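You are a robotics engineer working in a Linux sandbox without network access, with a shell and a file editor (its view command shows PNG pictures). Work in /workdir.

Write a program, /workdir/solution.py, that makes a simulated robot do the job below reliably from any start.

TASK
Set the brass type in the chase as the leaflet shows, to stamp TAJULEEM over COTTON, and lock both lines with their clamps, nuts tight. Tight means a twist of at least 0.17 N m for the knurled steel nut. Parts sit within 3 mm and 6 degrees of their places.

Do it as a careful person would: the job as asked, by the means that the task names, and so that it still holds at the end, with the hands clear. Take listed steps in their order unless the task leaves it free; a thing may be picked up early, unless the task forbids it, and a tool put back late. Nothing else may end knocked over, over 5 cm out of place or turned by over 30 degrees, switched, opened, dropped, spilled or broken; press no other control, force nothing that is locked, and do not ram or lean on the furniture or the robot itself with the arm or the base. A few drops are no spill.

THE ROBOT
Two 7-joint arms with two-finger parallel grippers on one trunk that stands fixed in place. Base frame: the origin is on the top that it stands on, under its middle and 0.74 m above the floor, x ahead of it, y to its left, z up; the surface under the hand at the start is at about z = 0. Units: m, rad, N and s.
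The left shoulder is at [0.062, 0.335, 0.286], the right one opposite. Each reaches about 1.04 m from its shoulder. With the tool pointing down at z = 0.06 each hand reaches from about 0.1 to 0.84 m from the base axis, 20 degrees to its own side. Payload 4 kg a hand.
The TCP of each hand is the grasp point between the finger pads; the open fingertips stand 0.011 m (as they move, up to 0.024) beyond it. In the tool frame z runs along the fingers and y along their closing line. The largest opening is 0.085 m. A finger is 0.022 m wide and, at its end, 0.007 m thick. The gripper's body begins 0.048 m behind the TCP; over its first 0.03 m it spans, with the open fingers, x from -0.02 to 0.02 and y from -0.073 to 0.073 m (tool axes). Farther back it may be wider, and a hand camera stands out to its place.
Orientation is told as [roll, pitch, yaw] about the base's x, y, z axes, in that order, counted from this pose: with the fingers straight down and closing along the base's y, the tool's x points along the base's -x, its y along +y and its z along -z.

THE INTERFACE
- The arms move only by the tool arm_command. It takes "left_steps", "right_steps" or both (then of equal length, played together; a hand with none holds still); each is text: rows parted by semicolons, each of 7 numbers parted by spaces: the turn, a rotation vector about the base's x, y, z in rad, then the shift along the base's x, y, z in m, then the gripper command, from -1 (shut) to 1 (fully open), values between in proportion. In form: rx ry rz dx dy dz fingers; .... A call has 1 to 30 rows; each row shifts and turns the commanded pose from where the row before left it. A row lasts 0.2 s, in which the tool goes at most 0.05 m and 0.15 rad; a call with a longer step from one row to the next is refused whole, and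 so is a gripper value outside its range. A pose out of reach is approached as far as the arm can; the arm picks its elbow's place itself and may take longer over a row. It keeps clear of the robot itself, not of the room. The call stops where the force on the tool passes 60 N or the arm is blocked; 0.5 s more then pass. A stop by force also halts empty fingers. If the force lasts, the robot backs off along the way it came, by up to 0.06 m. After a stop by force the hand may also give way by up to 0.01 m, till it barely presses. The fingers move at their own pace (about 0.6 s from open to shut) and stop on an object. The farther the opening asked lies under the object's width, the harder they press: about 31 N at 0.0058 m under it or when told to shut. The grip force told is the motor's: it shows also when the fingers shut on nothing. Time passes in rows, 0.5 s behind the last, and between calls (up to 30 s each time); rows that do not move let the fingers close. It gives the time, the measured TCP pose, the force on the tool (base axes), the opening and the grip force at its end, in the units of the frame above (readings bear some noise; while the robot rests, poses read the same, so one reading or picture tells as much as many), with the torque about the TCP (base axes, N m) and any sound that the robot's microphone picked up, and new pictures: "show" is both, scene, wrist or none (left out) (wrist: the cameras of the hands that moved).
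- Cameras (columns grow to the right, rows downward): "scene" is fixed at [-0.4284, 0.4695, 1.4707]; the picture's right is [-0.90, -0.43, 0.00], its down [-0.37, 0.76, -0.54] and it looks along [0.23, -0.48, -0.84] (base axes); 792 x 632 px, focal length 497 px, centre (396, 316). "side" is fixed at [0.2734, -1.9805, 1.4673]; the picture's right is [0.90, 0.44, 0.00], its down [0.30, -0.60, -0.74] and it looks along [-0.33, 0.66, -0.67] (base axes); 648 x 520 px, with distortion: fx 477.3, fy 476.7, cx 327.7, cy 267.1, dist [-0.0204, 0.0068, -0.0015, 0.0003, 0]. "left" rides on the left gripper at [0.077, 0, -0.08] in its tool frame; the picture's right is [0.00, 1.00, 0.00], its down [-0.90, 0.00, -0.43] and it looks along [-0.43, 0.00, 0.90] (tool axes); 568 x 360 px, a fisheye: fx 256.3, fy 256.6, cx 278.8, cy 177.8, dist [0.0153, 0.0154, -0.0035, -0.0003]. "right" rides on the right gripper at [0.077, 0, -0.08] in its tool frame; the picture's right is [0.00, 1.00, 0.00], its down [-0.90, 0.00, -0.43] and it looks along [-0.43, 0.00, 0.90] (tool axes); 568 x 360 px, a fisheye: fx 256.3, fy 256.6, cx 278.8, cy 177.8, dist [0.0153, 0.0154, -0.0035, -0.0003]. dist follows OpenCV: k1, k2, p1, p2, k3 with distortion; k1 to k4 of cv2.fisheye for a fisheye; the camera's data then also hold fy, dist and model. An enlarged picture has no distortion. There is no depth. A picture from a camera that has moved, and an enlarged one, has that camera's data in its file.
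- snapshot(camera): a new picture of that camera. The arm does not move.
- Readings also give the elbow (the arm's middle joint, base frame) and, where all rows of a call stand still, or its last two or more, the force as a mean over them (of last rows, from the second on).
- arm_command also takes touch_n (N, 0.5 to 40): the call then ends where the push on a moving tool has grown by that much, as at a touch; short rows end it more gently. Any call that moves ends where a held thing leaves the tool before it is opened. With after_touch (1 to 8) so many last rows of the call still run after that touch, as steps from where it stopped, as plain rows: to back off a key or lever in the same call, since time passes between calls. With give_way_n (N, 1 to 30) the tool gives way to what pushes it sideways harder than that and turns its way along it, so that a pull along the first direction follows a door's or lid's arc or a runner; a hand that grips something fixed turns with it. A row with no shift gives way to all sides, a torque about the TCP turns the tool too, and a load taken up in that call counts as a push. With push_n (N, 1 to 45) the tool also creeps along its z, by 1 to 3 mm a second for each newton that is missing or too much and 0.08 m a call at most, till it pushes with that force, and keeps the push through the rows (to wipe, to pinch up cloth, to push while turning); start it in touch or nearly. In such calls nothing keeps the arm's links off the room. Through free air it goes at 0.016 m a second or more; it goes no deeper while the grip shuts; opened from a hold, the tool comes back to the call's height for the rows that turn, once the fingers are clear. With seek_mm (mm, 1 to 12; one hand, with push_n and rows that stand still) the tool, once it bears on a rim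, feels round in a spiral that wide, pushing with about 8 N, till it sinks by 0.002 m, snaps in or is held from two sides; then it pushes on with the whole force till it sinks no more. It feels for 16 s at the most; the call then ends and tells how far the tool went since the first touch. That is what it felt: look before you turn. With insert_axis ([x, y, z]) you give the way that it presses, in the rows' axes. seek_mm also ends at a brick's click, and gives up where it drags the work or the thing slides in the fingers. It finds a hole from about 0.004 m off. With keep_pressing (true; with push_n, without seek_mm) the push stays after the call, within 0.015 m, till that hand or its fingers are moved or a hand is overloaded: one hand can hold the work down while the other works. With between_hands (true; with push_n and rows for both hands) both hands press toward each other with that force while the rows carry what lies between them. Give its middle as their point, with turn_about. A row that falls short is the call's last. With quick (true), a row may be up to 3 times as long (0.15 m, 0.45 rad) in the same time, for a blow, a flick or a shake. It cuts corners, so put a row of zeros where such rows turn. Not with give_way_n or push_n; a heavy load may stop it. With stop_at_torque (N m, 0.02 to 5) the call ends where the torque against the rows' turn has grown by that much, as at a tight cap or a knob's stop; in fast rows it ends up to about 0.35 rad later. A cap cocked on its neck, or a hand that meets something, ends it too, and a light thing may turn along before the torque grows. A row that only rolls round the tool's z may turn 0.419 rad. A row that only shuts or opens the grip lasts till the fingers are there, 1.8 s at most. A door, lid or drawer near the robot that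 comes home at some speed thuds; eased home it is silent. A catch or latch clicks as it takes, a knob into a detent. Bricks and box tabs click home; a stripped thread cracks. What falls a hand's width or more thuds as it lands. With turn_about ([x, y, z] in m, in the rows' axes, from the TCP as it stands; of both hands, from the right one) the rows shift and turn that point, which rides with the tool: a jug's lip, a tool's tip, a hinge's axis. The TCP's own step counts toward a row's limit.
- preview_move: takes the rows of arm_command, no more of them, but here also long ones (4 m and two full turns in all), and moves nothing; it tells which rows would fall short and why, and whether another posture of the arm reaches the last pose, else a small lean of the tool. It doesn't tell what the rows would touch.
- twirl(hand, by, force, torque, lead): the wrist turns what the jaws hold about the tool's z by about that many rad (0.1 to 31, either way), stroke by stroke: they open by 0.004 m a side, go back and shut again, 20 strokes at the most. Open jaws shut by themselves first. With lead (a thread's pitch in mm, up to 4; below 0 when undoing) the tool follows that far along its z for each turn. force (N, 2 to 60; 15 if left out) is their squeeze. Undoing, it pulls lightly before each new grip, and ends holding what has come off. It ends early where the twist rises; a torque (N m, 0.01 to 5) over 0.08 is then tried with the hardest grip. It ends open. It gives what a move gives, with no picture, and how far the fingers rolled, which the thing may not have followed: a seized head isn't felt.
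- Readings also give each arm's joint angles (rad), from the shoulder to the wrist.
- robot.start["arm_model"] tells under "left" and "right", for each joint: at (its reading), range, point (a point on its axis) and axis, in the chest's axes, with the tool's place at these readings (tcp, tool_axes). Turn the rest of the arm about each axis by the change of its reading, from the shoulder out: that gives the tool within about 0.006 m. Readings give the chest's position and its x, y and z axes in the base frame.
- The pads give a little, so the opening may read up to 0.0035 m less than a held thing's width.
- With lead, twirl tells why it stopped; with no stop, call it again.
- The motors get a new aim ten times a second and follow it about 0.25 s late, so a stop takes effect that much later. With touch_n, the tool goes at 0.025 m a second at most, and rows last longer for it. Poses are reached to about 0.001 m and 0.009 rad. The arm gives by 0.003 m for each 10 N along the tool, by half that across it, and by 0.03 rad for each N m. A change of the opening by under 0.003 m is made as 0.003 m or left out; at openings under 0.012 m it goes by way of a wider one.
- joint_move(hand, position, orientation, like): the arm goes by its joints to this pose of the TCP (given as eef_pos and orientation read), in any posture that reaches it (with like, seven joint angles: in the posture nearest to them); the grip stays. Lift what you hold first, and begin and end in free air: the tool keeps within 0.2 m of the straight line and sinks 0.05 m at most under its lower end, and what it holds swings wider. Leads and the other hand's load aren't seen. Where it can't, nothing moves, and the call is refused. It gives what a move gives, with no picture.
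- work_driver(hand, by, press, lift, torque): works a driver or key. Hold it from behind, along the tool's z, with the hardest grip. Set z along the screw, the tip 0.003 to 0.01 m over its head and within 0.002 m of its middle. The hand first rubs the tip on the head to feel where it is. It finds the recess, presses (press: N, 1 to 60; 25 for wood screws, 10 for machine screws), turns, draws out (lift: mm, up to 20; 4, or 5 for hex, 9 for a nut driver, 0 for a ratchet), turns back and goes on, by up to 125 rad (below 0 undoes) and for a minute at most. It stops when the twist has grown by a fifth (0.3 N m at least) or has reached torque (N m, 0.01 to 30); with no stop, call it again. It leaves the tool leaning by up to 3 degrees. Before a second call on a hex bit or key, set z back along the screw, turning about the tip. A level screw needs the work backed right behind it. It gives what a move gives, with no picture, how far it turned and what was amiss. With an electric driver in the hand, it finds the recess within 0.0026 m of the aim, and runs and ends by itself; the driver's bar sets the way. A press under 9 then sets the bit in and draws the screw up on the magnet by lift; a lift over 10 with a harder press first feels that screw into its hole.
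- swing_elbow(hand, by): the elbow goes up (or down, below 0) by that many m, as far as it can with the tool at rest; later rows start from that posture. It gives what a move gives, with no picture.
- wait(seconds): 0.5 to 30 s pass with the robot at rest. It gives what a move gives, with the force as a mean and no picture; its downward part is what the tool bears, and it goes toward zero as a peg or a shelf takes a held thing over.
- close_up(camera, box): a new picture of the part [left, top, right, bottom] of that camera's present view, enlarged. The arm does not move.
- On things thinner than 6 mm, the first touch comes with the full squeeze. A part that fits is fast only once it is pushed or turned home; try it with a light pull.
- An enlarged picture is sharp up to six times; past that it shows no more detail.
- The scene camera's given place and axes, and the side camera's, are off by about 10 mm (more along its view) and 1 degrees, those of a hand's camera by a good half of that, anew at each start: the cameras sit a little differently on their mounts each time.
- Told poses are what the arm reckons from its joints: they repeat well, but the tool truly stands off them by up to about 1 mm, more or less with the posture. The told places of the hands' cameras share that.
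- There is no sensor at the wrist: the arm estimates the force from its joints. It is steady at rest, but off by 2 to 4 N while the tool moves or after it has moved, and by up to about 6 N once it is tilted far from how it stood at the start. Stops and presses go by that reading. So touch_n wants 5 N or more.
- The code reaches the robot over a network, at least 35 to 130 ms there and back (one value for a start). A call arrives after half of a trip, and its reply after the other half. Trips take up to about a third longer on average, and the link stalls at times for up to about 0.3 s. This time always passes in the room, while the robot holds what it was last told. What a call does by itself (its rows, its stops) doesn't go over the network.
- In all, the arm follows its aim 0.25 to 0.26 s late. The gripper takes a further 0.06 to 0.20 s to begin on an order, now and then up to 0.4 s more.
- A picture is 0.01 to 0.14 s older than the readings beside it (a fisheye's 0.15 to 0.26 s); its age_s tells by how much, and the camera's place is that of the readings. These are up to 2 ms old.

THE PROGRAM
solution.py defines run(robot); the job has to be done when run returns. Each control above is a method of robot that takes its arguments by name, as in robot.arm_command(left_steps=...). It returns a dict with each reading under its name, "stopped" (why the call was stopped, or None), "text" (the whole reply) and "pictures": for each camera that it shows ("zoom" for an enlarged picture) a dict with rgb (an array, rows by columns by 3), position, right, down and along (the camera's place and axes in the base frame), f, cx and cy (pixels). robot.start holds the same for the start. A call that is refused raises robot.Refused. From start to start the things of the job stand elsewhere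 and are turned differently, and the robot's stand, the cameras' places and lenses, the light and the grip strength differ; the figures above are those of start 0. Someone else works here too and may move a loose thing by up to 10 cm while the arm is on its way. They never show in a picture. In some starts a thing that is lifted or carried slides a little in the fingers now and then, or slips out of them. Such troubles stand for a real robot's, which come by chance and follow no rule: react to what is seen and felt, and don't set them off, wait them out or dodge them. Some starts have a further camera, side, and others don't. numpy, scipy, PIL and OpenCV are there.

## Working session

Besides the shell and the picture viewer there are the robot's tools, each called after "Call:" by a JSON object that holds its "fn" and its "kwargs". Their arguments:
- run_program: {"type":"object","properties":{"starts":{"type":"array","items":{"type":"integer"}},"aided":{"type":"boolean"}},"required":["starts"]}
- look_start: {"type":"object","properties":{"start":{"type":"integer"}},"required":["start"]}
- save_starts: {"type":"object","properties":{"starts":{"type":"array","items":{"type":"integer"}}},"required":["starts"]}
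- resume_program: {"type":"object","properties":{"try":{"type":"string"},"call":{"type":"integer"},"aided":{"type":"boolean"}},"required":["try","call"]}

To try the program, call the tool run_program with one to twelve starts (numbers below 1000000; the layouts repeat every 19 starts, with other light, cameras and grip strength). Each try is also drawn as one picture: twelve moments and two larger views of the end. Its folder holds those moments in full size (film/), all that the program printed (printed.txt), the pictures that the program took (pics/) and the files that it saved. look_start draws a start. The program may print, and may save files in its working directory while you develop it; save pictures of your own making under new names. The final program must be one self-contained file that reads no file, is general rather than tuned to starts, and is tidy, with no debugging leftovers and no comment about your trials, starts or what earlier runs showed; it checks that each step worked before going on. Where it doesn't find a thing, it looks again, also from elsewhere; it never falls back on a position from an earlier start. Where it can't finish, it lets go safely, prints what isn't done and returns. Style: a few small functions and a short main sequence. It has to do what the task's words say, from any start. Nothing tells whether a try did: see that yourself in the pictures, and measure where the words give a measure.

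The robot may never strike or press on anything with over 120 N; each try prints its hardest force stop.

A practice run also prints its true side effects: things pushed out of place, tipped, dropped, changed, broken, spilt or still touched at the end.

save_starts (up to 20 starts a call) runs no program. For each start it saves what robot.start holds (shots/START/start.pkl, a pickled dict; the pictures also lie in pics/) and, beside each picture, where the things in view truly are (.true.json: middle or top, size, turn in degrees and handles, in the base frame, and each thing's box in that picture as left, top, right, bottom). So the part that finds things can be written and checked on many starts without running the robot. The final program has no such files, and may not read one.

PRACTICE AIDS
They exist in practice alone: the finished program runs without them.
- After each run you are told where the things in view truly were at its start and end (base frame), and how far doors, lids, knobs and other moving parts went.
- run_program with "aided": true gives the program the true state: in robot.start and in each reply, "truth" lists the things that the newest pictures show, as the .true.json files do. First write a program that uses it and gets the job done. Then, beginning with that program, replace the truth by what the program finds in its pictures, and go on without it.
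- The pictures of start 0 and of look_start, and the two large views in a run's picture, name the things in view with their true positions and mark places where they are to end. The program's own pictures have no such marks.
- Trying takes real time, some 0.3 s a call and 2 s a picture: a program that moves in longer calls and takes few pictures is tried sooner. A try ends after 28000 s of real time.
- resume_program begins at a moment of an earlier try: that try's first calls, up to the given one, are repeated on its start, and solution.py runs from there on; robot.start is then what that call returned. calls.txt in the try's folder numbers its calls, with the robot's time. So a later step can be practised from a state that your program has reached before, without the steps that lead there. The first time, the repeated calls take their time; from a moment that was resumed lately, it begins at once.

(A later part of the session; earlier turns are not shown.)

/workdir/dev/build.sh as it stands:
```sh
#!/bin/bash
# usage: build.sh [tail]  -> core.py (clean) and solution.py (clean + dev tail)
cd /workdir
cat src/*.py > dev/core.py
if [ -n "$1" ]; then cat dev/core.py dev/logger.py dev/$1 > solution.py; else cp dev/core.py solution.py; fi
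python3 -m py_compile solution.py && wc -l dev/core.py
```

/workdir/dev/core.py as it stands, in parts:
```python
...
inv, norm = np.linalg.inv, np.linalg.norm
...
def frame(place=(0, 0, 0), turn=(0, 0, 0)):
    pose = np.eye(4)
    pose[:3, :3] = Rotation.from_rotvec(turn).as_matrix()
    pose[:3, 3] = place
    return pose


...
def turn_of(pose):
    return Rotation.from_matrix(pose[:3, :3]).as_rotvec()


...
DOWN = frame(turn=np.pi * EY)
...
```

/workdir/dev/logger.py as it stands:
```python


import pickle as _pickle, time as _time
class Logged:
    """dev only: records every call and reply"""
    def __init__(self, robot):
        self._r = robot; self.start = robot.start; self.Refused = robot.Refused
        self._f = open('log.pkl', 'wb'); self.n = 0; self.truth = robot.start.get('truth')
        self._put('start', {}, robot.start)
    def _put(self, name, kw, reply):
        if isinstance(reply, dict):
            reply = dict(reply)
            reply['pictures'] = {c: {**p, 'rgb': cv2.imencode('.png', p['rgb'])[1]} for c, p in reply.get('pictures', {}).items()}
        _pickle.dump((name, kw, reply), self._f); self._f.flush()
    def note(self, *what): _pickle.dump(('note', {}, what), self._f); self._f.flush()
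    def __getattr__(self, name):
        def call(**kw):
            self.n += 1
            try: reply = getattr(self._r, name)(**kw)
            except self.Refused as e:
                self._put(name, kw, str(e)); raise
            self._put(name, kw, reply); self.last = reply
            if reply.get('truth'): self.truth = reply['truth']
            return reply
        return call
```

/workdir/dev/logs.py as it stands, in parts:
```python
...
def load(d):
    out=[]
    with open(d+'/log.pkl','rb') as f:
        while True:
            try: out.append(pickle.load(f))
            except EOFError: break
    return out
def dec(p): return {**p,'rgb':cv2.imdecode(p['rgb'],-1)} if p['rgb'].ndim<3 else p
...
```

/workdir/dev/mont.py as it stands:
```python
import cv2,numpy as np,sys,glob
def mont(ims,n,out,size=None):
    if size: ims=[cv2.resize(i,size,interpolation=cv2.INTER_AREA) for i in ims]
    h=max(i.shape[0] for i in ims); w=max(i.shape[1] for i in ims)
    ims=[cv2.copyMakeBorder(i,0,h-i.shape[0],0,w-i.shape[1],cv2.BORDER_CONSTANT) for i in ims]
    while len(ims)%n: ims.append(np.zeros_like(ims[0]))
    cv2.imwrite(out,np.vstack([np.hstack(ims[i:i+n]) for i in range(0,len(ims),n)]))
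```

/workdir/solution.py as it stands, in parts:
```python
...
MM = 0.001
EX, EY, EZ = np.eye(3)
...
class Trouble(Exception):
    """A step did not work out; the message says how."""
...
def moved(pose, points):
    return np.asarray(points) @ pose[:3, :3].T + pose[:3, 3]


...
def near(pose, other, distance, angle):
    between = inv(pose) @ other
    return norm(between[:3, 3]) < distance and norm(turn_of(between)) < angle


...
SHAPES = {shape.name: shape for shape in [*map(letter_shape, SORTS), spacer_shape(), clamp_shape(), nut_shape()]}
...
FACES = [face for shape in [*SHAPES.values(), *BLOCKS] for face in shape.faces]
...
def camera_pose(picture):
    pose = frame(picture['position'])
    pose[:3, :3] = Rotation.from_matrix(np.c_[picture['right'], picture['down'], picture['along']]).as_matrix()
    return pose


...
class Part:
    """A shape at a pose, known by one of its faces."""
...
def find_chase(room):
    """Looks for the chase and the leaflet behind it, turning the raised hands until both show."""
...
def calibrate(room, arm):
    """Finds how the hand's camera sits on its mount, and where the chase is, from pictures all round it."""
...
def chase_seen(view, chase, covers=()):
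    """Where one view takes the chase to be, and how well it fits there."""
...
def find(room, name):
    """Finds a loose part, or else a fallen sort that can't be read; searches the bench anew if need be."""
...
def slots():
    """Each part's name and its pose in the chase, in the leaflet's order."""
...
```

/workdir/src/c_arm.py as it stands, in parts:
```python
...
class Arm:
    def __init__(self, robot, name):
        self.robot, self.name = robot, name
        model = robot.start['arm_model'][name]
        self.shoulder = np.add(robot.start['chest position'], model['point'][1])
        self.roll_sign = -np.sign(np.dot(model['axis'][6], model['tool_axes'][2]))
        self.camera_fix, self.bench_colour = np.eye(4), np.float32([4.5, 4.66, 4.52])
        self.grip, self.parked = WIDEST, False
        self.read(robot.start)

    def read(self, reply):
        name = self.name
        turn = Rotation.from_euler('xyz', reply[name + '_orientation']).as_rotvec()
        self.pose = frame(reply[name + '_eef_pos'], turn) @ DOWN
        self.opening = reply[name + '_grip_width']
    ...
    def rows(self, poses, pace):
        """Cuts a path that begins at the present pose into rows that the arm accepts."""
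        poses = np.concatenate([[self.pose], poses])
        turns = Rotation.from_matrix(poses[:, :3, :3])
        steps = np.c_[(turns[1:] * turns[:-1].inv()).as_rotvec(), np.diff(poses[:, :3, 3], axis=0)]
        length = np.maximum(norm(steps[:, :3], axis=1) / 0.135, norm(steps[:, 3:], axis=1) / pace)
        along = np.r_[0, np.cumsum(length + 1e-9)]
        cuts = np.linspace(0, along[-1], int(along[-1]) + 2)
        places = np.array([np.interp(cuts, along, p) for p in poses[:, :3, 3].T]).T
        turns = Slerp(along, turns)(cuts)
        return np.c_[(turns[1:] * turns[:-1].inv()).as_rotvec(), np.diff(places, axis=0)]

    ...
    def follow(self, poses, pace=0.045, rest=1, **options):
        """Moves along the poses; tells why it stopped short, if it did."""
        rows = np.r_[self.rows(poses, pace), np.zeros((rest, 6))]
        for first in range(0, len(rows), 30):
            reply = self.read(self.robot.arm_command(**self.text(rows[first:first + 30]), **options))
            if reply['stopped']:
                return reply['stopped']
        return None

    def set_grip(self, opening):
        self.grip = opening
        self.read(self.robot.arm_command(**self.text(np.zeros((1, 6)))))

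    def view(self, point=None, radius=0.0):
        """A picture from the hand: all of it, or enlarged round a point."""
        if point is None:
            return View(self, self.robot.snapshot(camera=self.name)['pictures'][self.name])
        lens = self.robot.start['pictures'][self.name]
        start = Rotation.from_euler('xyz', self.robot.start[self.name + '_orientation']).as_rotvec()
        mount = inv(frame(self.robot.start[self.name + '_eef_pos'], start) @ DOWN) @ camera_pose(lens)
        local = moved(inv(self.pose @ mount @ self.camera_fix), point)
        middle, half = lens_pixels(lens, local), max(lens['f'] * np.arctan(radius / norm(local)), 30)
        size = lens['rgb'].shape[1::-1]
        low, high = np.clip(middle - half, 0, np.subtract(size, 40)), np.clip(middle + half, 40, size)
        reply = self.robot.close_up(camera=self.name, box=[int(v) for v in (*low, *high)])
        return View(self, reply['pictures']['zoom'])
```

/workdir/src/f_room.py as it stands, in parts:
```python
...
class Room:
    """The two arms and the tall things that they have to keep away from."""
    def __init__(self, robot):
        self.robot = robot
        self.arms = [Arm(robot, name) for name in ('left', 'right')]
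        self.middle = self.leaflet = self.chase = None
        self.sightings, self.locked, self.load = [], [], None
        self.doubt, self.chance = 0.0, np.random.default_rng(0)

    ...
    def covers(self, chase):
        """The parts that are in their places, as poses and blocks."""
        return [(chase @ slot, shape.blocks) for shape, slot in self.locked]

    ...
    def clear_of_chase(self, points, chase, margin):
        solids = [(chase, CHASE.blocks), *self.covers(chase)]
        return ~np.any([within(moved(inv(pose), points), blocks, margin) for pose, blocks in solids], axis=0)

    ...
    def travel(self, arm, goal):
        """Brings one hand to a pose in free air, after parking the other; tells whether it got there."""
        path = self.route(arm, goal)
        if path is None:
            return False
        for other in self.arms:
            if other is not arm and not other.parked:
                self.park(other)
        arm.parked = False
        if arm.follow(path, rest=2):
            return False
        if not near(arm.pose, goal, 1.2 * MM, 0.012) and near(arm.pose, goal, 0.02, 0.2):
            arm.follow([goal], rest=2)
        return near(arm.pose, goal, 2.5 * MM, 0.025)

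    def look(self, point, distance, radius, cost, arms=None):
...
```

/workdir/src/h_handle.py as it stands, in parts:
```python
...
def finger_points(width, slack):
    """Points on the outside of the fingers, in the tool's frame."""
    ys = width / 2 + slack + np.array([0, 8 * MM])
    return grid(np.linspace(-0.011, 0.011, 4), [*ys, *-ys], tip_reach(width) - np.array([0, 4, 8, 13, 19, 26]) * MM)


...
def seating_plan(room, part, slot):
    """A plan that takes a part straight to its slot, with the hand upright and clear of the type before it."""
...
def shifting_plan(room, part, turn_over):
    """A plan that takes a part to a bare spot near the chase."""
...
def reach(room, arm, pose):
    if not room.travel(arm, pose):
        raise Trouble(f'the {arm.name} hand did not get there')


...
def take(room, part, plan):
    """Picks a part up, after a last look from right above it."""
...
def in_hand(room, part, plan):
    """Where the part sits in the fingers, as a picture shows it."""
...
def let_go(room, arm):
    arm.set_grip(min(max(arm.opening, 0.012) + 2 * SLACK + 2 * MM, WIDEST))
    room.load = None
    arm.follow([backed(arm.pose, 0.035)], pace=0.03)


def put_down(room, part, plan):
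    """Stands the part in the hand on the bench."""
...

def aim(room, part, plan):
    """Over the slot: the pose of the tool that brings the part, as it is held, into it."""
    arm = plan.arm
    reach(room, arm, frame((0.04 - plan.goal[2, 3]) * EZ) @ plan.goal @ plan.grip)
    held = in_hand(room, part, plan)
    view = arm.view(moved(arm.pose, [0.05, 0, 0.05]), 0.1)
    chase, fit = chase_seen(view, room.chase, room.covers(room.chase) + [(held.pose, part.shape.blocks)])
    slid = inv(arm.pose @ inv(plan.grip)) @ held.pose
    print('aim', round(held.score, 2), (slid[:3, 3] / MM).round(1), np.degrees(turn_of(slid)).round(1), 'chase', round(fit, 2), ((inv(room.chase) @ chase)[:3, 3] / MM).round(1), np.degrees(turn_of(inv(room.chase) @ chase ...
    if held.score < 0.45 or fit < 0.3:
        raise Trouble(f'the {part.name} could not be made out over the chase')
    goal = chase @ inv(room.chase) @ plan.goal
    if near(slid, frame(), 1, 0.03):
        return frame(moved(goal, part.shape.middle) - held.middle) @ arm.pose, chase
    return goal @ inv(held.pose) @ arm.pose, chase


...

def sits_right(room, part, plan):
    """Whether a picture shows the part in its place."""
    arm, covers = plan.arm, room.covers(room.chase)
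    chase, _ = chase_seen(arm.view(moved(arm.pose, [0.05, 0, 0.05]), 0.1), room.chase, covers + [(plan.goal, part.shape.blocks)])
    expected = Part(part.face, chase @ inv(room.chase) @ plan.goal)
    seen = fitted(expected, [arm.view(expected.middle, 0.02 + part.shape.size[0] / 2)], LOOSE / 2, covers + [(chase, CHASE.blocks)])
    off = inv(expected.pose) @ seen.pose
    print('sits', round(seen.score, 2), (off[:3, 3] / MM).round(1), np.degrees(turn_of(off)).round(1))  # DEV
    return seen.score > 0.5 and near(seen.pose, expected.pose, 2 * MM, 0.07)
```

```bash
cd /workdir && cat > dev/t23.py <<'E'
import sys; sys.path.insert(0,'/workdir/dev')
from logs import *
np.set_printoptions(suppress=True,linewidth=200)
d=sys.argv[1]
A=load(d); L=[x for x in A if x[0]!='note']
print([x[2][3].round(4) for x in A if x[0]=='note' and x[2][0]=='room'])
def pose(r,h): return frame(r[h+'_eef_pos'],Rotation.from_euler('xyz',r[h+'_orientation']).as_rotvec())@DOWN
cmd={h:pose(L[0][2],h) for h in('left','right')}
for n,(name,kw,r) in enumerate(L):
    if name!='arm_command': continue
    for h in cmd:
        if h+'_steps' in kw:
            R=np.array([[float(v) for v in row.split()] for row in kw[h+'_steps'].split(';')])
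            for row in R:
                cmd[h][:3,:3]=Rotation.from_rotvec(row[:3]).as_matrix()@cmd[h][:3,:3]; cmd[h][:3,3]+=row[3:6]
            m=pose(r,h); last=R[np.abs(R[:,:6]).sum(1)>0]
            print(n,h[0],len(R),'rest',int((np.abs(R[:,:6]).sum(1)==0).sum()),'last',(last[-1,3:6]*1000).round(1) if len(last) else '','meas-cmd',((m-cmd[h])[:3,3]*1000).round(1),(turn_of(m@inv(cmd[h]))*1000).round(0),r[h+'_contact_force'],(r['stopped'] or '')[:20])
print(L[84][2]['text'])
print([t for t in L[68][2]['truth'] if 't letter' in str(t)][:1])
E
python3 dev/t23.py runs/009_start2
```

```text
[array([[ 0.0047,  1.    ,  0.    ,  0.3553],
       [-1.    ,  0.0047,  0.    ,  0.0817],
       [ 0.    ,  0.    ,  1.    ,  0.001 ],
       [ 0.    ,  0.    ,  0.    ,  1.    ]])]
3 r 25 rest 0 last [ -0.7 -15.1  14.1] meas-cmd [ 1.1  0.9 -0.9] [-1.  1.  0.] [3.2, 1.3, -2.6] 
4 l 30 rest 0 last [-1.  -8.1 -3.8] meas-cmd [-1.7  0.3  0.3] [3. 0. 1.] [0.9, 0.9, -0.3] 
5 l 19 rest 2 last [-1.  -8.1 -3.8] meas-cmd [-2.2  0.9  0.4] [0. 2. 2.] [-0.7, 1.8, 0.1] 
6 l 3 rest 2 last [ 2.  -0.8 -0.4] meas-cmd [-2.2  1.1 -0.2] [0. 4. 4.] [-1.2, 1.9, 0.1] 
8 l 10 rest 2 last [ 9.1 -3.8  7.2] meas-cmd [-1.8  0.   0.3] [-3.  2.  3.] [-0.7, -0.4, 0.5] 
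9 l 3 rest 2 last [-0.3  1.1 -0.5] meas-cmd [-1.4  0.5  1. ] [-3.  2.  2.] [-0.4, -0.9, -0.2] 
11 l 15 rest 2 last [-5.1 -1.7 -1.7] meas-cmd [-1.4  1.2  0. ] [ 1. -1.  1.] [1.0, 0.3, 0.6] 
12 l 3 rest 2 last [-0.  -0.8  1. ] meas-cmd [-1.9  1.4  0. ] [ 3.  3. -0.] [0.5, 1.2, -0.3] 
14 l 11 rest 2 last [-3.4 -4.9 -2.7] meas-cmd [-1.9  1.6  0.3] [-1.  1.  5.] [-1.9, 1.0, 0.4] 
16 l 11 rest 2 last [-1.3 10.8  0.3] meas-cmd [-1.8  1.2  0. ] [ 1. -1.  1.] [0.8, -0.2, -0.4] 
18 l 15 rest 0 last [ 8.2 17.8 35. ] meas-cmd [-1.4  0.7  0.1] [-4.  1. -1.] [0.4, 0.5, 0.5] 
19 r 19 rest 2 last [-13.5  26.3 -31.6] meas-cmd [ 0.1 -0.2  0.4] [-1.  0. -0.] [-0.2, 0.8, -1.7] 
20 r 3 rest 2 last [ 0.9  1.2 -1.2] meas-cmd [ 0.3 -0.4 -0.4] [-6. -0. -2.] [-1.0, 0.8, -0.1] 
22 r 10 rest 2 last [-1.3  9.7  7.2] meas-cmd [ 0.1 -0.  -0.1] [-3.  2. -3.] [0.3, 0.1, -0.4] 
24 r 11 rest 2 last [ 7.7 -6.6 -4.3] meas-cmd [ 1.  -0.2  0.1] [-0.  2.  0.] [-0.4, 1.1, -0.6] 
26 r 11 rest 2 last [ 6.  -4.2 -0.8] meas-cmd [-0.3 -0.4 -0.6] [ 0.  2. -1.] [0.4, 0.3, -0.4] 
27 r 3 rest 2 last [1.3 0.2 0.7] meas-cmd [ 0.  -0.5 -0.3] [ 2.  3. -3.] [0.0, 0.6, -1.3] 
29 r 11 rest 2 last [-10.8  -1.3   0.3] meas-cmd [ 0.8 -0.5  0. ] [ 2.  3. -1.] [0.9, 1.1, -0.5] 
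31 r 14 rest 2 last [-27.2 -29.8  10.8] meas-cmd [ 0.1  0.2 -0.2] [3. 2. 0.] [1.1, 1.8, -0.9] 
33 r 10 rest 2 last [24.2 -4.9  0. ] meas-cmd [ 0.3  0.  -1. ] [ 5.  1. -2.] [-0.6, 2.7, -1.2] 
35 r 8 rest 2 last [-0.  43.4  0.1] meas-cmd [ 0.   0.5 -1.5] [-4. -3. -5.] [0.9, 1.4, 0.4] 
37 r 8 rest 2 last [-43.4  -6.8   0.1] meas-cmd [ 0.3  0.4 -1.1] [-3. -3. -3.] [1.2, 1.3, 0.1] 
39 r 8 rest 2 last [-0.  43.4 -0.1] meas-cmd [-0.2  0.3 -1.3] [-2. -3. -1.] [1.2, -0.7, -1.3] 
41 r 7 rest 2 last [44.4  2.1  0.1] meas-cmd [ 0.4  0.5 -0.6] [-2.  1. -2.] [-0.3, 1.2, -1.0] 
43 r 14 rest 0 last [  2.4 -34.6  25.5] meas-cmd [-0.2 -0.1 -1. ] [-0. -1.  2.] [2.2, 1.8, -1.8] 
44 l 12 rest 2 last [-20.8   8.9 -36. ] meas-cmd [-2.1  0.9 -0.7] [-0. -1.  0.] [0.6, 0.2, 2.4] 
46 l 10 rest 2 last [-38.9  -5.9   0.1] meas-cmd [-1.5  0.9 -1. ] [ 1. -0.  0.] [0.5, -1.4, -0.7] 
48 l 24 rest 2 last [  2.8 -41.4 -12.3] meas-cmd [-1.8  0.6 -0.9] [ 1. -0.  2.] [0.6, 0.6, -0.5] 
51 l 4 rest 2 last [ 31.8 -16.8  -8.1] meas-cmd [-1.8  0.9 -1. ] [ 1. -0.  2.] [0.6, 1.0, 0.5] 
53 l 12 rest 2 last [ 0.5  0.2 -9.5] meas-cmd [-1.9  0.3 -0.3] [-2. -0.  2.] [0.4, 0.2, 2.6] 
55 l 1 rest 0 last [ -0.4   0.4 -13.8] meas-cmd [-1.4  1.2 -0.7] [-2.  1.  4.] [-0.9, -0.2, 0.0] 
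56 l 3 rest 2 last [ -0.5  -1.  -21.6] meas-cmd [-1.5  0.9 -0.7] [1. 3. 5.] [1.1, -1.2, 0.8] 
57 l 1 rest 1 last  meas-cmd [-1.5  0.8 -0.5] [1. 3. 3.] [1.1, -1.2, 1.0] 
58 l 2 rest 0 last [ 0.  0. 10.] meas-cmd [-0.8  0.5 -0.8] [1. 3. 5.] [-0.1, 1.9, -1.6] 
59 l 9 rest 2 last [24.  27.6 -5. ] meas-cmd [-1.5  0.6 -0.9] [1. 3. 4.] [-0.6, -0.2, 2.3] 
62 l 2 rest 1 last [  0.5   1.  -17.2] meas-cmd [-1.   0.3 -0.8] [1. 3. 4.] [-0.4, -1.5, 0.8] 
63 l 3 rest 2 last [ -0.5   0.4 -14.2] meas-cmd [-1.2  0.1 -0. ] [1. 3. 4.] [1.8, -0.3, 3.1] 
64 l 3 rest 2 last [ 0.2 -1.8 -0.8] meas-cmd [-1.4  1.8  0.7] [3. 3. 4.] [1.4, 1.7, 5.2] 
65 l 1 rest 1 last  meas-cmd [-1.4  1.9  0.6] [1. 3. 4.] [1.8, -0.6, 1.9] 
66 l 3 rest 1 last [ 0.  -0.  17.5] meas-cmd [-1.5  0.3 -0.7] [1. 1. 4.] [0.8, 0.8, -1.4] 
69 l 6 rest 2 last [-37.5  -5.2   5.8] meas-cmd [-1.3  0.3 -0.4] [-1.  1.  0.] [0.4, -0.9, 0.3] 
72 l 4 rest 2 last [  0.6 -36.1  -8.2] meas-cmd [-1.8 -0.4 -0.5] [1. 0. 5.] [-0.6, 0.9, 0.4] 
74 l 5 rest 2 last [ -0.3   0.2 -11.7] meas-cmd [-1.4 -0.1 -0.4] [1. 0. 2.] [1.3, 0.9, 0.6] 
76 l 1 rest 0 last [ -0.8  -0.5 -13.2] meas-cmd [-2.  -0.3 -0.7] [ 1.  0. -1.] [1.3, 1.1, -2.3] 
77 l 3 rest 2 last [  0.6   0.2 -21.6] meas-cmd [-2.   0.1 -0.3] [3. 1. 3.] [0.1, -1.5, 2.6] 
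78 l 1 rest 1 last  meas-cmd [-2.   0.  -0.1] [3. 1. 3.] [0.3, -1.6, 2.9] 
79 l 2 rest 0 last [ 0.  0. 10.] meas-cmd [-1.6 -0.1 -0.4] [1. 0. 2.] [0.6, 1.7, 0.3] 
80 l 7 rest 2 last [29.8 21.6 -6. ] meas-cmd [-1.4  0.9 -0.8] [3. 3. 1.] [-2.0, -1.3, 1.1] 
83 l 2 rest 1 last [ -0.3   1.1 -16.5] meas-cmd [-0.9 -0.1  7.5] [-6.  0.  2.] [-1.8, 0.9, 16.1] 
84 l 3 rest 2 last [ -0.6   1.  -22.3] meas-cmd [-1.4  1.1  4.8] [-6. -5.  4.] [0.9, 2.4, 2.1] stopped in row 2 (le
85 l 3 rest 2 last [ 0.6 -3.2  2.7] meas-cmd [-1.7  3.   4.4] [-3. -6.  6.] [0.0, 4.6, -0.1] 
86 l 1 rest 1 last  meas-cmd [-1.7  3.1  4.1] [-1. -6.  6.] [0.6, 0.4, -0.4] 
87 l 3 rest 1 last [ 0.  -0.1 17.5] meas-cmd [-1.4  0.7  5. ] [-10.  -3.   4.] [0.2, -1.3, -0.7] 
90 l 6 rest 2 last [-29.3  20.1   5.8] meas-cmd [-1.5  1.   5. ] [-7. -3. -1.] [1.8, 1.2, -0.5] 
93 l 6 rest 2 last [ -0.3 -18.1  -4. ] meas-cmd [-1.4  0.7  4.5] [-4. -8.  3.] [-0.3, 1.4, -0.4] 
95 l 15 rest 2 last [ 0.5 -0.  -9.3] meas-cmd [-0.4  0.9  4.8] [-6.  6.  4.] [0.3, 2.1, 0.2] 
97 l 1 rest 0 last [ -1.4   0.6 -13.4] meas-cmd [-1.   0.9  5. ] [-4.  7.  5.] [-0.2, 0.4, 2.0] 
98 l 3 rest 2 last [  0.6   0.1 -22.2] meas-cmd [-1.2  1.   5. ] [-5.  4.  8.] [-0.1, -0.6, 1.9] 
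99 l 1 rest 1 last  meas-cmd [-1.1  1.   5.1] [-5.  4.  8.] [-0.1, -0.3, 2.3] 
100 l 2 rest 0 last [ 0.  0. 10.] meas-cmd [-0.9  0.8  5. ] [-5.  4.  8.] [1.0, 0.8, -1.7] 
101 l 11 rest 2 last [11.6  0.9 -5. ] meas-cmd [-0.5  1.4  4.6] [-4. -8. -1.] [1.3, 0.2, 0.5] 
104 l 2 rest 1 last [ -0.5   1.6 -18.2] meas-cmd [-0.2  1.3  7.5] [-6. -8. -1.] [-0.2, 0.9, 6.6] 
105 l 3 rest 2 last [ -0.4   0.1 -16.9] meas-cmd [ 0.6  1.  24. ] [-6. -8. -1.] [0.5, 0.4, -2.2] stopped in row 1 (le
t: 144.3
left_eef_pos: [0.3811, 0.0248, 0.0424]
left_orientation: [-0.002, -0.002, 1.576]
left_contact_force: [0.9, 2.4, 2.1]
left_wrist_torque: [-0.2, 0.2, 0.1]
left_grip_width: 0.0209
left_grip_force: 22.1
left_joint angles: [0.901, 0.688, 0.209, 1.864, -0.229, 0.613, 1.018]
left_elbow: [0.2309, 0.123, 0.6101]
right_eef_pos: [0.5633, -0.3338, 0.6596]
right_orientation: [0.007, 0.805, -3.133]
right_contact_force: [2.4, 2.0, -1.3]
right_wrist_torque: [-0.14, 0.28, -0.42]
right_grip_width: 0.0851
right_grip_force: 0.2
right_joint angles: [-0.133, 0.038, -0.124, 0.969, -0.002, 1.33, 0.016]
right_elbow: [0.0751, -0.3369, 0.706]
left joints allow a turn about the tool's z of: [3.316, -4.887]
chest position: [0.0, -0.0, 0.2858]
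chest axes: [[1.0, 0.0, 0.0], [0.0, 1.0, 0.0], [0.0, 0.0, 1.0]]
stopped in row 2 (left hand): the force on the tool changed by as much as was asked; the commanded pose now lies on the row's line, as far along as the tool got
[{'name': 'brass t letter', 'centre': [0.381, 0.003, 0.02], 'size': [0.014, 0.021, 0.023], 'yaw': -90.0, 'tilt': 0, 'foot_top_z': [0.008, 0.031]}]
```

```bash
cd /workdir && cat > dev/exp1.py <<'E'


def run(robot):
    robot = Logged(robot); total = np.zeros(3)
    def step(d, g=-1, rest=2, **kw):
        total[:] += d
        r = robot.arm_command(left_steps=';'.join([f'0 0 0 {d[0]/1000} {d[1]/1000} {d[2]/1000} {g}'] + [f'0 0 0 0 0 0 {g}'] * rest), **kw)
        p = np.array(r['left_eef_pos']) * 1000
        print(total.round(1), p.round(1), (p - total).round(1), r['left_contact_force'], r['left_wrist_torque'], (r['stopped'] or '')[:20])
    def pic(): robot.close_up(camera='left', box=[216, 155, 322, 261])
    pic()
    for _ in range(8): step((0, .5, 0))
    step((-.5, 0, -11.5)); pic()
    print('floor')
    for _ in range(10): step((0, 0, -.4))
    pic(); step((0, 0, 3))
    print('walls')
    for _ in range(5): step((.4, 0, 0))
    step((-2, 0, 0))
    for _ in range(5): step((-.4, 0, 0))
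    step((2, 0, 0))
    print('stop')
    for k in range(16):
        step((0, -.5, 0))
        if k > 7 and k % 2: pic()
E
bash dev/build.sh exp1.py
```

```text
1184 dev/core.py
```

Call:
{"fn": "resume_program", "kwargs": {"try": "009_start2", "call": 62}}

```text
start 2: the program ran to its end; ended at 180 s after 55 calls; force stops 0; side effects: type is still touched; picture: runs/010_start2/film.png
truly, at the start (base frame, m): brass t letter middle [0.207, -0.195, 0.012], turned -105.0 degrees; brass a letter middle [0.234, -0.091, 0.012], turned -72.0 degrees; brass j letter middle [0.266, 0.024, 0.012], turned -152.0 degrees; brass u letter middle [0.442, -0.275, 0.012], turned 156.0 degrees; brass l letter middle [0.173, 0.164, 0.012], turned 35.0 degrees; brass e letter middle [0.454, 0.011, 0.012], turned 76.0 degrees; brass e letter middle [0.196, 0.046, 0.012], turned 165.0 degrees; brass m letter middle [0.254, 0.218, 0.012], turned 4.0 degrees; blue wedge clamp middle [0.13, 0.244, 0.01], turned -16.0 degrees; blank spacer middle [0.44, 0.185, 0.01], turned -45.0 degrees; brass c letter middle [0.402, 0.503, 0.012], turned -153.0 degrees; brass o letter middle [0.316, -0.195, 0.02], turned 49.0 degrees; brass t letter middle [0.365, 0.385, 0.02], turned 34.0 degrees; brass t letter middle [0.341, -0.145, 0.022], turned 95.0 degrees; brass o letter middle [0.209, 0.004, 0.012], turned 148.0 degrees; brass n letter middle [0.444, -0.044, 0.012], turned 72.0 degrees
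truly, at the end (base frame, m): brass t letter middle [0.381, 0.001, 0.021], turned -90.0 degrees; brass a letter middle [0.234, -0.091, 0.012], turned -72.0 degrees; brass j letter middle [0.266, 0.024, 0.012], turned -152.0 degrees; brass u letter middle [0.442, -0.275, 0.012], turned 156.0 degrees; brass l letter middle [0.173, 0.164, 0.012], turned 35.0 degrees; brass e letter middle [0.454, 0.011, 0.012], turned 76.0 degrees; brass e letter middle [0.196, 0.046, 0.012], turned 165.0 degrees; brass m letter middle [0.254, 0.218, 0.012], turned 4.0 degrees; blue wedge clamp middle [0.13, 0.244, 0.01], turned -16.0 degrees; blank spacer middle [0.44, 0.185, 0.01], turned -45.0 degrees; brass c letter middle [0.402, 0.503, 0.012], turned -153.0 degrees; brass o letter middle [0.316, -0.195, 0.02], turned 49.0 degrees; brass t letter middle [0.365, 0.385, 0.02], turned 34.0 degrees; brass t letter middle [0.341, -0.145, 0.022], turned 95.0 degrees; brass o letter middle [0.209, 0.004, 0.012], turned 148.0 degrees; brass n letter middle [0.444, -0.044, 0.012], turned 72.0 degrees
.1  60.4] [-1.8, -0.2, -0.3] [-0.06, 0.21, 0.05] 
[  1.1   4.  -12.5] [382.   12.1  47.8] [380.9   8.1  60.3] [-1.8, -0.1, -0.3] [-0.05, 0.21, 0.07] 
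[  1.5   4.  -12.5] [382.1  12.1  47.8] [380.6   8.1  60.3] [-2.6, 0.1, 0.5] [-0.05, 0.22, 0.07] 
[ -0.5   4.  -12.5] [382.   12.1  47.7] [382.5   8.1  60.2] [-0.1, 0.4, -0.5] [-0.08, 0.15, 0.07] 
[ -0.9   4.  -12.5] [381.2  12.3  47.6] [382.1   8.3  60.1] [2.6, 1.8, -0.8] [-0.19, 0.06, 0.04] 
[ -1.3   4.  -12.5] [381.2  12.2  47.6] [382.5   8.2  60.1] [3.1, 1.7, -0.8] [-0.18, 0.05, 0.03] 
[ -1.7   4.  -12.5] [381.2  12.2  47.6] [382.9   8.2  60.1] [3.1, 1.7, -0.8] [-0.19, 0.04, 0.04] 
[ -2.1   4.  -12.5] [381.2  12.2  47.6] [383.3   8.2  60.1] [4.1, 1.6, -1.1] [-0.2, 0.02, 0.03] 
[ -2.5   4.  -12.5] [381.2  12.2  47.6] [383.7   8.2  60.1] [4.1, 1.7, -1.1] [-0.21, 0.02, 0.03] 
[ -0.5   4.  -12.5] [381.3  12.1  47.4] [381.8   8.1  59.9] [1.9, 1.6, -0.7] [-0.22, 0.11, 0.05] 
stop
[ -0.5   3.5 -12.5] [381.3  12.2  47.4] [381.8   8.7  59.9] [1.6, 1.4, -0.9] [-0.22, 0.13, 0.04] 
[ -0.5   3.  -12.5] [381.2  10.6  47.2] [381.7   7.6  59.7] [0.5, 2.2, -0.8] [-0.38, 0.07, 0.05] 
[ -0.5   2.5 -12.5] [381.2  10.7  47.2] [381.7   8.2  59.7] [0.3, 2.3, -0.8] [-0.38, 0.05, 0.04] 
[ -0.5   2.  -12.5] [381.2  10.7  47.2] [381.7   8.7  59.7] [0.3, 2.2, -0.9] [-0.37, 0.06, 0.04] 
[ -0.5   1.5 -12.5] [381.3   9.3  47. ] [381.8   7.8  59.5] [0.2, 2.2, -1.2] [-0.39, 0.07, 0.07] 
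[ -0.5   1.  -12.5] [381.3   9.4  47.1] [381.8   8.4  59.6] [0.1, 2.4, -1.3] [-0.38, 0.06, 0.08] 
[ -0.5   0.5 -12.5] [381.3   9.4  47.1] [381.8   8.9  59.6] [0.1, 2.4, -1.3] [-0.4, 0.08, 0.07] 
[ -0.5   0.  -12.5] [381.1   7.8  47.6] [381.6   7.8  60.1] [0.9, 2.7, -0.8] [-0.44, 0.23, 0.05] 
[ -0.5  -0.5 -12.5] [381.1   7.8  47.6] [381.6   8.3  60.1] [0.9, 2.7, -0.8] [-0.43, 0.23, 0.05] 
[ -0.5  -1.  -12.5] [381.1   7.8  47.6] [381.6   8.8  60.1] [0.8, 2.7, -0.9] [-0.42, 0.2, 0.04] 
[ -0.5  -1.5 -12.5] [381.    6.8  47.4] [381.5   8.3  59.9] [1.2, 4.6, -0.6] [-0.52, 0.23, 0.06] 
[ -0.5  -2.  -12.5] [381.    6.8  47.4] [381.5   8.8  59.9] [1.2, 4.9, -0.7] [-0.52, 0.23, 0.07] 
[ -0.5  -2.5 -12.5] [381.1   6.8  47.4] [381.6   9.3  59.9] [1.0, 6.8, 0.4] [-0.48, 0.25, 0.05] 
[ -0.5  -3.  -12.5] [381.1   6.8  47.3] [381.6   9.8  59.8] [1.0, 6.7, 0.3] [-0.47, 0.25, 0.02] 
[ -0.5  -3.5 -12.5] [381.    6.7  47.3] [381.5  10.2  59.8] [1.1, 6.7, 0.1] [-0.47, 0.24, 0.03] 
[ -0.5  -4.  -12.5] [381.1   6.7  47.2] [381.6  10.7  59.7] [1.1, 8.7, 0.9] [-0.42, 0.26, 0.0]
```

```bash
cd /workdir && head -26 runs/010_start2/printed.txt; python3 - <<'E'
import sys; sys.path.insert(0,'/workdir/dev')
from logs import *
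L=load('runs/010_start2'); print(L[0][2].keys())
ims=[dec(r['pictures']['zoom'])['rgb'][:,:,::-1] for n,k,r in L if n=='close_up']
mont(ims[1:],3,'m1.png',(420,420))
E
```

```text
[0.  0.5 0. ] [381.4   8.9  60. ] [381.4   8.4  60. ] [0.7, -1.2, 1.1] [0.13, 0.0, 0.1] 
[0. 1. 0.] [381.3   9.   59.9] [381.3   8.   59.9] [0.7, -1.2, 1.0] [0.13, 0.0, 0.1] 
[0.  1.5 0. ] [382.1   9.6  59.7] [382.1   8.1  59.7] [1.1, -0.8, 0.9] [0.08, 0.07, 0.07] 
[0. 2. 0.] [381.5  10.1  59.5] [381.5   8.1  59.5] [2.0, -1.0, 0.2] [0.14, 0.21, 0.07] 
[0.  2.5 0. ] [382.   10.9  60.3] [382.    8.4  60.3] [2.0, -1.9, -0.6] [0.27, 0.26, -0.02] 
[0. 3. 0.] [381.9  10.9  60.3] [381.9   7.9  60.3] [2.0, -1.9, -0.6] [0.26, 0.25, -0.01] 
[0.  3.5 0. ] [381.6  11.5  60.3] [381.6   8.   60.3] [1.9, -1.9, -0.9] [0.32, 0.33, 0.02] 
[0. 4. 0.] [382.2  12.4  59.9] [382.2   8.4  59.9] [1.2, -2.4, -0.8] [0.36, 0.23, 0.04] 
[ -0.5   4.  -11.5] [381.2  12.4  48.1] [381.7   8.4  59.6] [0.3, -1.3, 0.3] [0.24, 0.05, 0.15] 
floor
[ -0.5   4.  -11.9] [381.2  12.2  48.2] [381.7   8.2  60.1] [0.3, -1.3, 0.5] [0.23, 0.08, 0.15] 
[ -0.5   4.  -12.3] [381.2  12.3  47.6] [381.7   8.3  59.9] [0.9, -1.0, -0.7] [0.19, 0.16, 0.12] 
[ -0.5   4.  -12.7] [381.3  12.3  47.7] [381.8   8.3  60.4] [0.9, -1.0, -0.7] [0.2, 0.17, 0.12] 
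[ -0.5   4.  -13.1] [381.1  12.4  46.4] [381.6   8.4  59.5] [1.3, -0.4, 0.4] [0.08, 0.22, 0.09] 
[ -0.5   4.  -13.5] [381.2  12.4  46.4] [381.7   8.4  59.9] [1.3, -0.4, 0.4] [0.08, 0.22, 0.09] 
[ -0.5   4.  -13.9] [381.1  12.4  46.2] [381.6   8.4  60.1] [1.3, -0.4, 0.4] [0.08, 0.23, 0.1] 
[ -0.5   4.  -14.3] [381.2  12.4  46.1] [381.7   8.4  60.4] [1.4, -0.4, 0.9] [0.06, 0.22, 0.1] 
[ -0.5   4.  -14.7] [381.2  12.4  46.1] [381.7   8.4  60.8] [0.9, 0.1, 3.6] [0.07, 0.25, 0.09] 
[ -0.5   4.  -15.1] [381.2  12.4  46.1] [381.7   8.4  61.2] [1.0, 0.1, 3.6] [0.07, 0.26, 0.08] 
[ -0.5   4.  -15.5] [381.3  12.4  46.1] [381.8   8.4  61.6] [0.4, 0.4, 5.8] [0.11, 0.23, 0.07] 
[ -0.5   4.  -12.5] [381.2  12.3  46.9] [381.7   8.3  59.4] [0.6, -0.1, 0.1] [0.06, 0.12, 0.07] 
walls
[ -0.1   4.  -12.5] [381.3  12.3  46.9] [381.4   8.3  59.4] [0.6, -0.1, 0.0] [0.06, 0.11, 0.07] 
[  0.3   4.  -12.5] [381.3  12.3  46.9] [381.    8.3  59.4] [0.7, -0.1, 0.1] [0.05, 0.13, 0.05] 
[  0.7   4.  -12.5] [382.   12.1  47.9] [381.3   8.1  60.4] [-1.8, -0.2, -0.3] [-0.06, 0.21, 0.05] 
[  1.1   4.  -12.5] [382.   12.1  47.8] [380.9   8.1  60.3] [-1.8, -0.1, -0.3] [-0.05, 0.21, 0.07] 
dict_keys(['stopped', 'text', 't', 'left_eef_pos', 'left_orientation', 'left_contact_force', 'left_wrist_torque', 'left_grip_width', 'left_grip_force', 'left_joint angles', 'left_elbow', 'right_eef_pos', 'right_orientation', 'right_contact_force', 'right_wrist_torque', 'right_grip_width', 'right_grip_force', 'right_joint angles', 'right_elbow', "left joints allow a turn about the tool's z of", 'chest position', 'chest axes', 'pictures', 'arm_model'])
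```

View /workdir/m1.png

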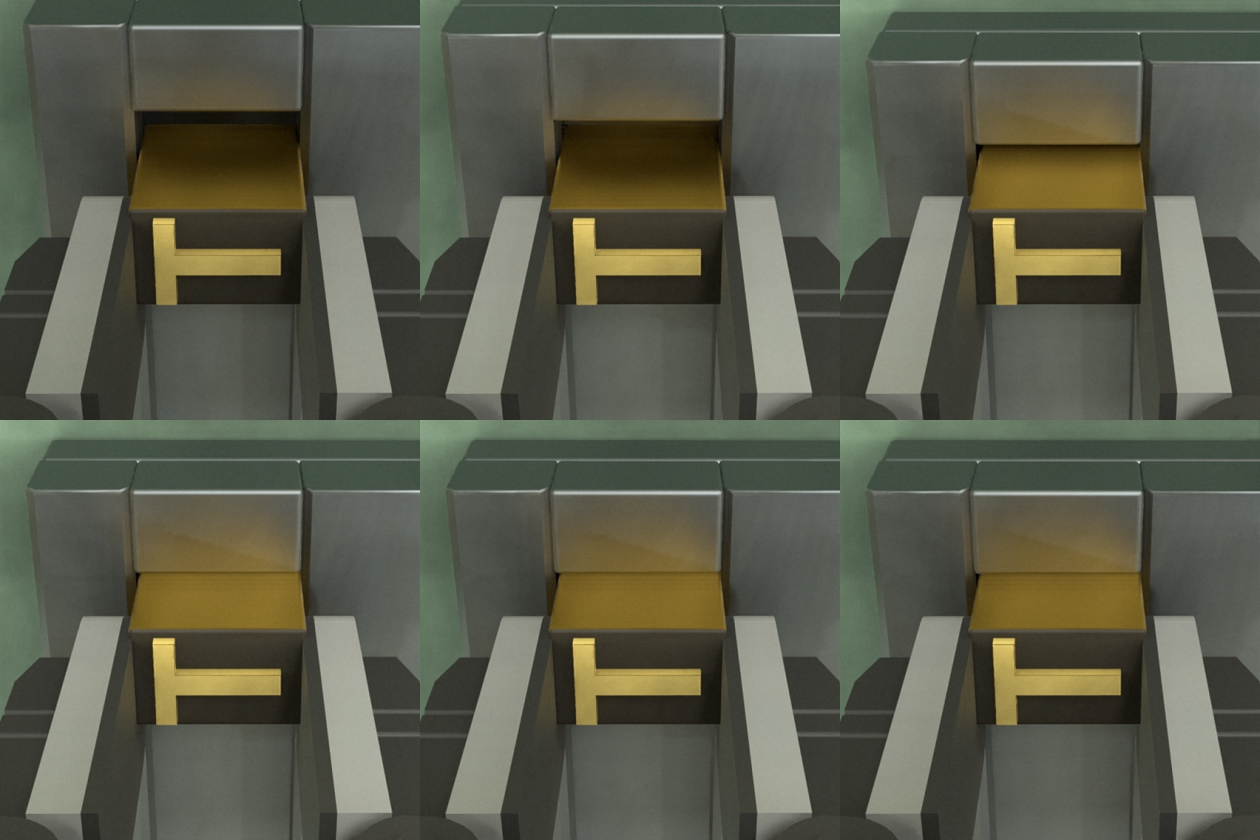

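```bash
cd /workdir && python3 - <<'E'
import re
def sub(f,a,b):
    s=open(f).read(); assert s.count(a)==1,(f,a,s.count(a)); open(f,'w').write(s.replace(a,b))
f='src/c_arm.py'
sub(f,"""        self.read(robot.start)

""","""        self.read(robot.start)
        self.aim = self.pose
        self.lens = robot.start['pictures'][name]
        self.mount = inv(self.pose) @ camera_pose(self.lens)

""")
sub(f,'''        """Cuts a path that begins at the present pose into rows that the arm accepts."""
        poses = np.concatenate([[self.pose], poses])''','''        """Cuts a path that begins at the commanded pose into rows that the arm accepts."""
        poses = np.concatenate([[self.aim], poses])''')
sub(f,"""            if reply['stopped']:
                return reply['stopped']
        return None
""","""            if reply['stopped']:
                self.aim = self.pose
                return reply['stopped']
        self.aim = poses[-1]
        return None

    def settle(self, goal):
        \"\"\"In free air: learns how far the hand rests from its aim, and makes up for a large miss.\"\"\"
        for _ in range(2):
            if near(self.pose, goal, 1.3 * MM, 0.012) or not near(self.pose, goal, 0.02, 0.2):
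                break
            self.aim = self.pose
            self.follow([goal], rest=2)
        miss = inv(self.aim) @ self.pose
        share = 0.3 if near(self.pose, goal, 2.5 * MM, 0.025) else 1
        self.aim = self.aim @ frame(share * miss[:3, 3], share * turn_of(miss))
        return share < 1
""")
s=open(f).read()
i=s.index("        lens = self.robot.start['pictures'][self.name]"); j=s.index("        middle, half = lens_pixels")
s=s[:i]+"        lens, local = self.lens, moved(inv(self.pose @ self.mount @ self.camera_fix), point)\n"+s[j:]
open(f,'w').write(s)
f='src/f_room.py'
sub(f,"""        if arm.follow(path, rest=2):
            return False
        if not near(arm.pose, goal, 1.2 * MM, 0.012) and near(arm.pose, goal, 0.02, 0.2):
            arm.follow([goal], rest=2)
        return near(arm.pose, goal, 2.5 * MM, 0.025)
""","""        return not arm.follow(path, rest=2) and arm.settle(goal)
""")
f='src/h_handle.py'
s=open(f).read()
i=s.index("def aim(room, part, plan):"); j=s.index("def sits_right")
s=s[:i]+'''def aim(room, part, plan, back):
    """Hovers behind the slot and gives the tool's pose for the part, as it is held, at some mm along and above it."""
    arm = plan.arm
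    reach(room, arm, frame((0.042 - plan.goal[2, 3]) * EZ - back * MM * room.chase[:3, 0]) @ plan.goal @ plan.grip)
    held = in_hand(room, part, plan)
    view = arm.view(moved(arm.pose, [0.05, 0, 0.05]), 0.1)
    chase, fit = chase_seen(view, room.chase, room.covers(room.chase) + [(held.pose, part.shape.blocks)])
    slid = inv(arm.pose @ inv(plan.grip)) @ held.pose
    print('aim', round(held.score, 2), (slid[:3, 3] / MM).round(1), np.degrees(turn_of(slid)).round(1), 'chase', round(fit, 2), ((inv(room.chase) @ chase)[:3, 3] / MM).round(1), np.degrees(turn_of(inv(room.chase) @ chase)).round(2))  # DEV
    if held.score < 0.45 or fit < 0.3:
        raise Trouble(f'the {part.name} could not be made out over the chase')
    goal = chase @ inv(room.chase) @ plan.goal
    if near(slid, frame(), 1, 0.03):
        tool = frame(moved(goal, part.shape.middle) - held.middle) @ arm.pose
    else:
        tool = goal @ inv(held.pose) @ arm.pose
    if not room.clear_of_chase(moved(tool, finger_points(plan.width, 0)), chase, 0.3 * MM).all():
        raise Trouble(f'the {part.name} has slid too far in the fingers')
    return lambda x, z: frame(MM * (x * chase[:3, 0] + z * EZ)) @ tool


def report(room, arm, at, what):  # DEV
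    print(' ', what, ((inv(room.chase) @ arm.pose - inv(room.chase) @ at(0, 0))[:3, 3] / MM).round(1), arm.force.round(1))  # DEV


def lower(arm, at, x, name):
    """Lowers what the hand holds until it is just above the floor of the channel."""
    arm.follow([at(x, 28)])
    arm.follow([at(x, 1.7)], touch_n=8)
    if arm.pose[2, 3] > at(x, 3.5)[2, 3]:
        arm.follow([at(x, 34)])
        raise Trouble(f'the {name} did not go in')


def seat_type(room, part, plan):
    """Lowers a piece into its channel and slides it up to the piece before it."""
    arm, at = plan.arm, aim(room, part, plan, back=5)
    lower(arm, at, -5, part.name)
    report(room, arm, at, 'down')  # DEV
    arm.follow([at(2.2, 1.7)], pace=0.003)
    report(room, arm, at, 'slid')  # DEV
    arm.follow([at(1, -0.3)])
    report(room, arm, at, 'rest')  # DEV
    let_go(room, arm)


def seat_clamp(room, part, plan):
    """Lowers a clamp over its stud."""
    arm, at = plan.arm, aim(room, part, plan, back=0)
    lower(arm, at, 0, part.name)
    report(room, arm, at, 'down')  # DEV
    arm.follow([at(0, -0.3)])
    report(room, arm, at, 'rest')  # DEV
    let_go(room, arm)


'''+s[j:]
open(f,'w').write(s)
E
cat >> dev/logger.py <<'E'


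def save_state(room, k):
    start = dict(room.robot.start); start.pop('truth', None)
    start['pictures'] = {c: {**p, 'rgb': p['rgb'].shape} for c, p in start['pictures'].items()}
    room.robot.note('state', room.robot.n, k, dict(
        start=start, room=(room.middle, room.leaflet, room.chase), locked=[(s.name, p) for s, p in room.locked],
        sightings=[(FACES.index(p.face), p.pose, p.score) for p in room.sightings],
        arms=[{a: getattr(arm, a) for a in ('camera_fix', 'bench_colour', 'grip', 'parked', 'aim')} for arm in room.arms]))


def resumed(robot):
    import base64, zlib
    n, k, state = _pickle.loads(zlib.decompress(base64.b64decode(STATE)))
    now, start = robot.start, state['start']
    start['pictures'] = {c: {**p, 'rgb': np.zeros(p['rgb'], np.uint8)} for c, p in start['pictures'].items()}
    class Shim:
        def __getattr__(self, name): return start if name == 'start' else getattr(robot, name)
    room = Room(Logged(Shim())); room.robot.n = n
    room.middle, room.leaflet, room.chase = state['room']
    room.locked = [(SHAPES[s], p) for s, p in state['locked']]
    room.sightings = [Part(FACES[f], p, s) for f, p, s in state['sightings']]
    for arm, values in zip(room.arms, state['arms']):
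        arm.read(now); arm.__dict__.update(values)
    return room, k
STATE = None
E
cat > dev/state.py <<'E'
# usage: state.py run k  -> appends STATE for slot k to solution.py, prints the call number
import sys,pickle,base64,zlib
f=open(f'/workdir/runs/{sys.argv[1]}/log.pkl','rb'); k=int(sys.argv[2]); got=None
while True:
    try: name,kw,r=pickle.load(f)
    except EOFError: break
    if name=='note' and r[0]=='state' and r[2]==k: got=r[1:]; break
open('/workdir/solution.py','a').write(f'\nSTATE = {base64.b64encode(zlib.compress(pickle.dumps(got)))!r}\n'); print('call',got[0])
E
cat > dev/try1.py <<'E'


def run(robot):
    t0 = _time.process_time()
    if STATE: room, first = resumed(robot)
    else:
        room, first = Room(Logged(robot)), 0
        find_chase(room)
        for arm in room.arms: calibrate(room, arm)
    for k, (name, slot) in list(enumerate(slots()))[first:19]:
        print('==', k, name, 'call', room.robot.n, 'cpu', round(_time.process_time() - t0)); save_state(room, k)
        if name == 'nut': return
        for _ in range(4):
            part = find(room, name)
            plan = part.name == name and seating_plan(room, part, slot)
            if plan: break
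            plan = shifting_plan(room, part, False); print('shift', plan and plan.goal[:3, 3].round(3))
            take(room, part, plan); put_down(room, part, plan)
        take(room, part, plan); (seat_clamp if name == 'clamp' else seat_type)(room, part, plan); sits_right(room, part, plan)
        room.locked.append((part.shape, slot))
E
bash dev/build.sh try1.py
```

```text
1216 dev/core.py
```

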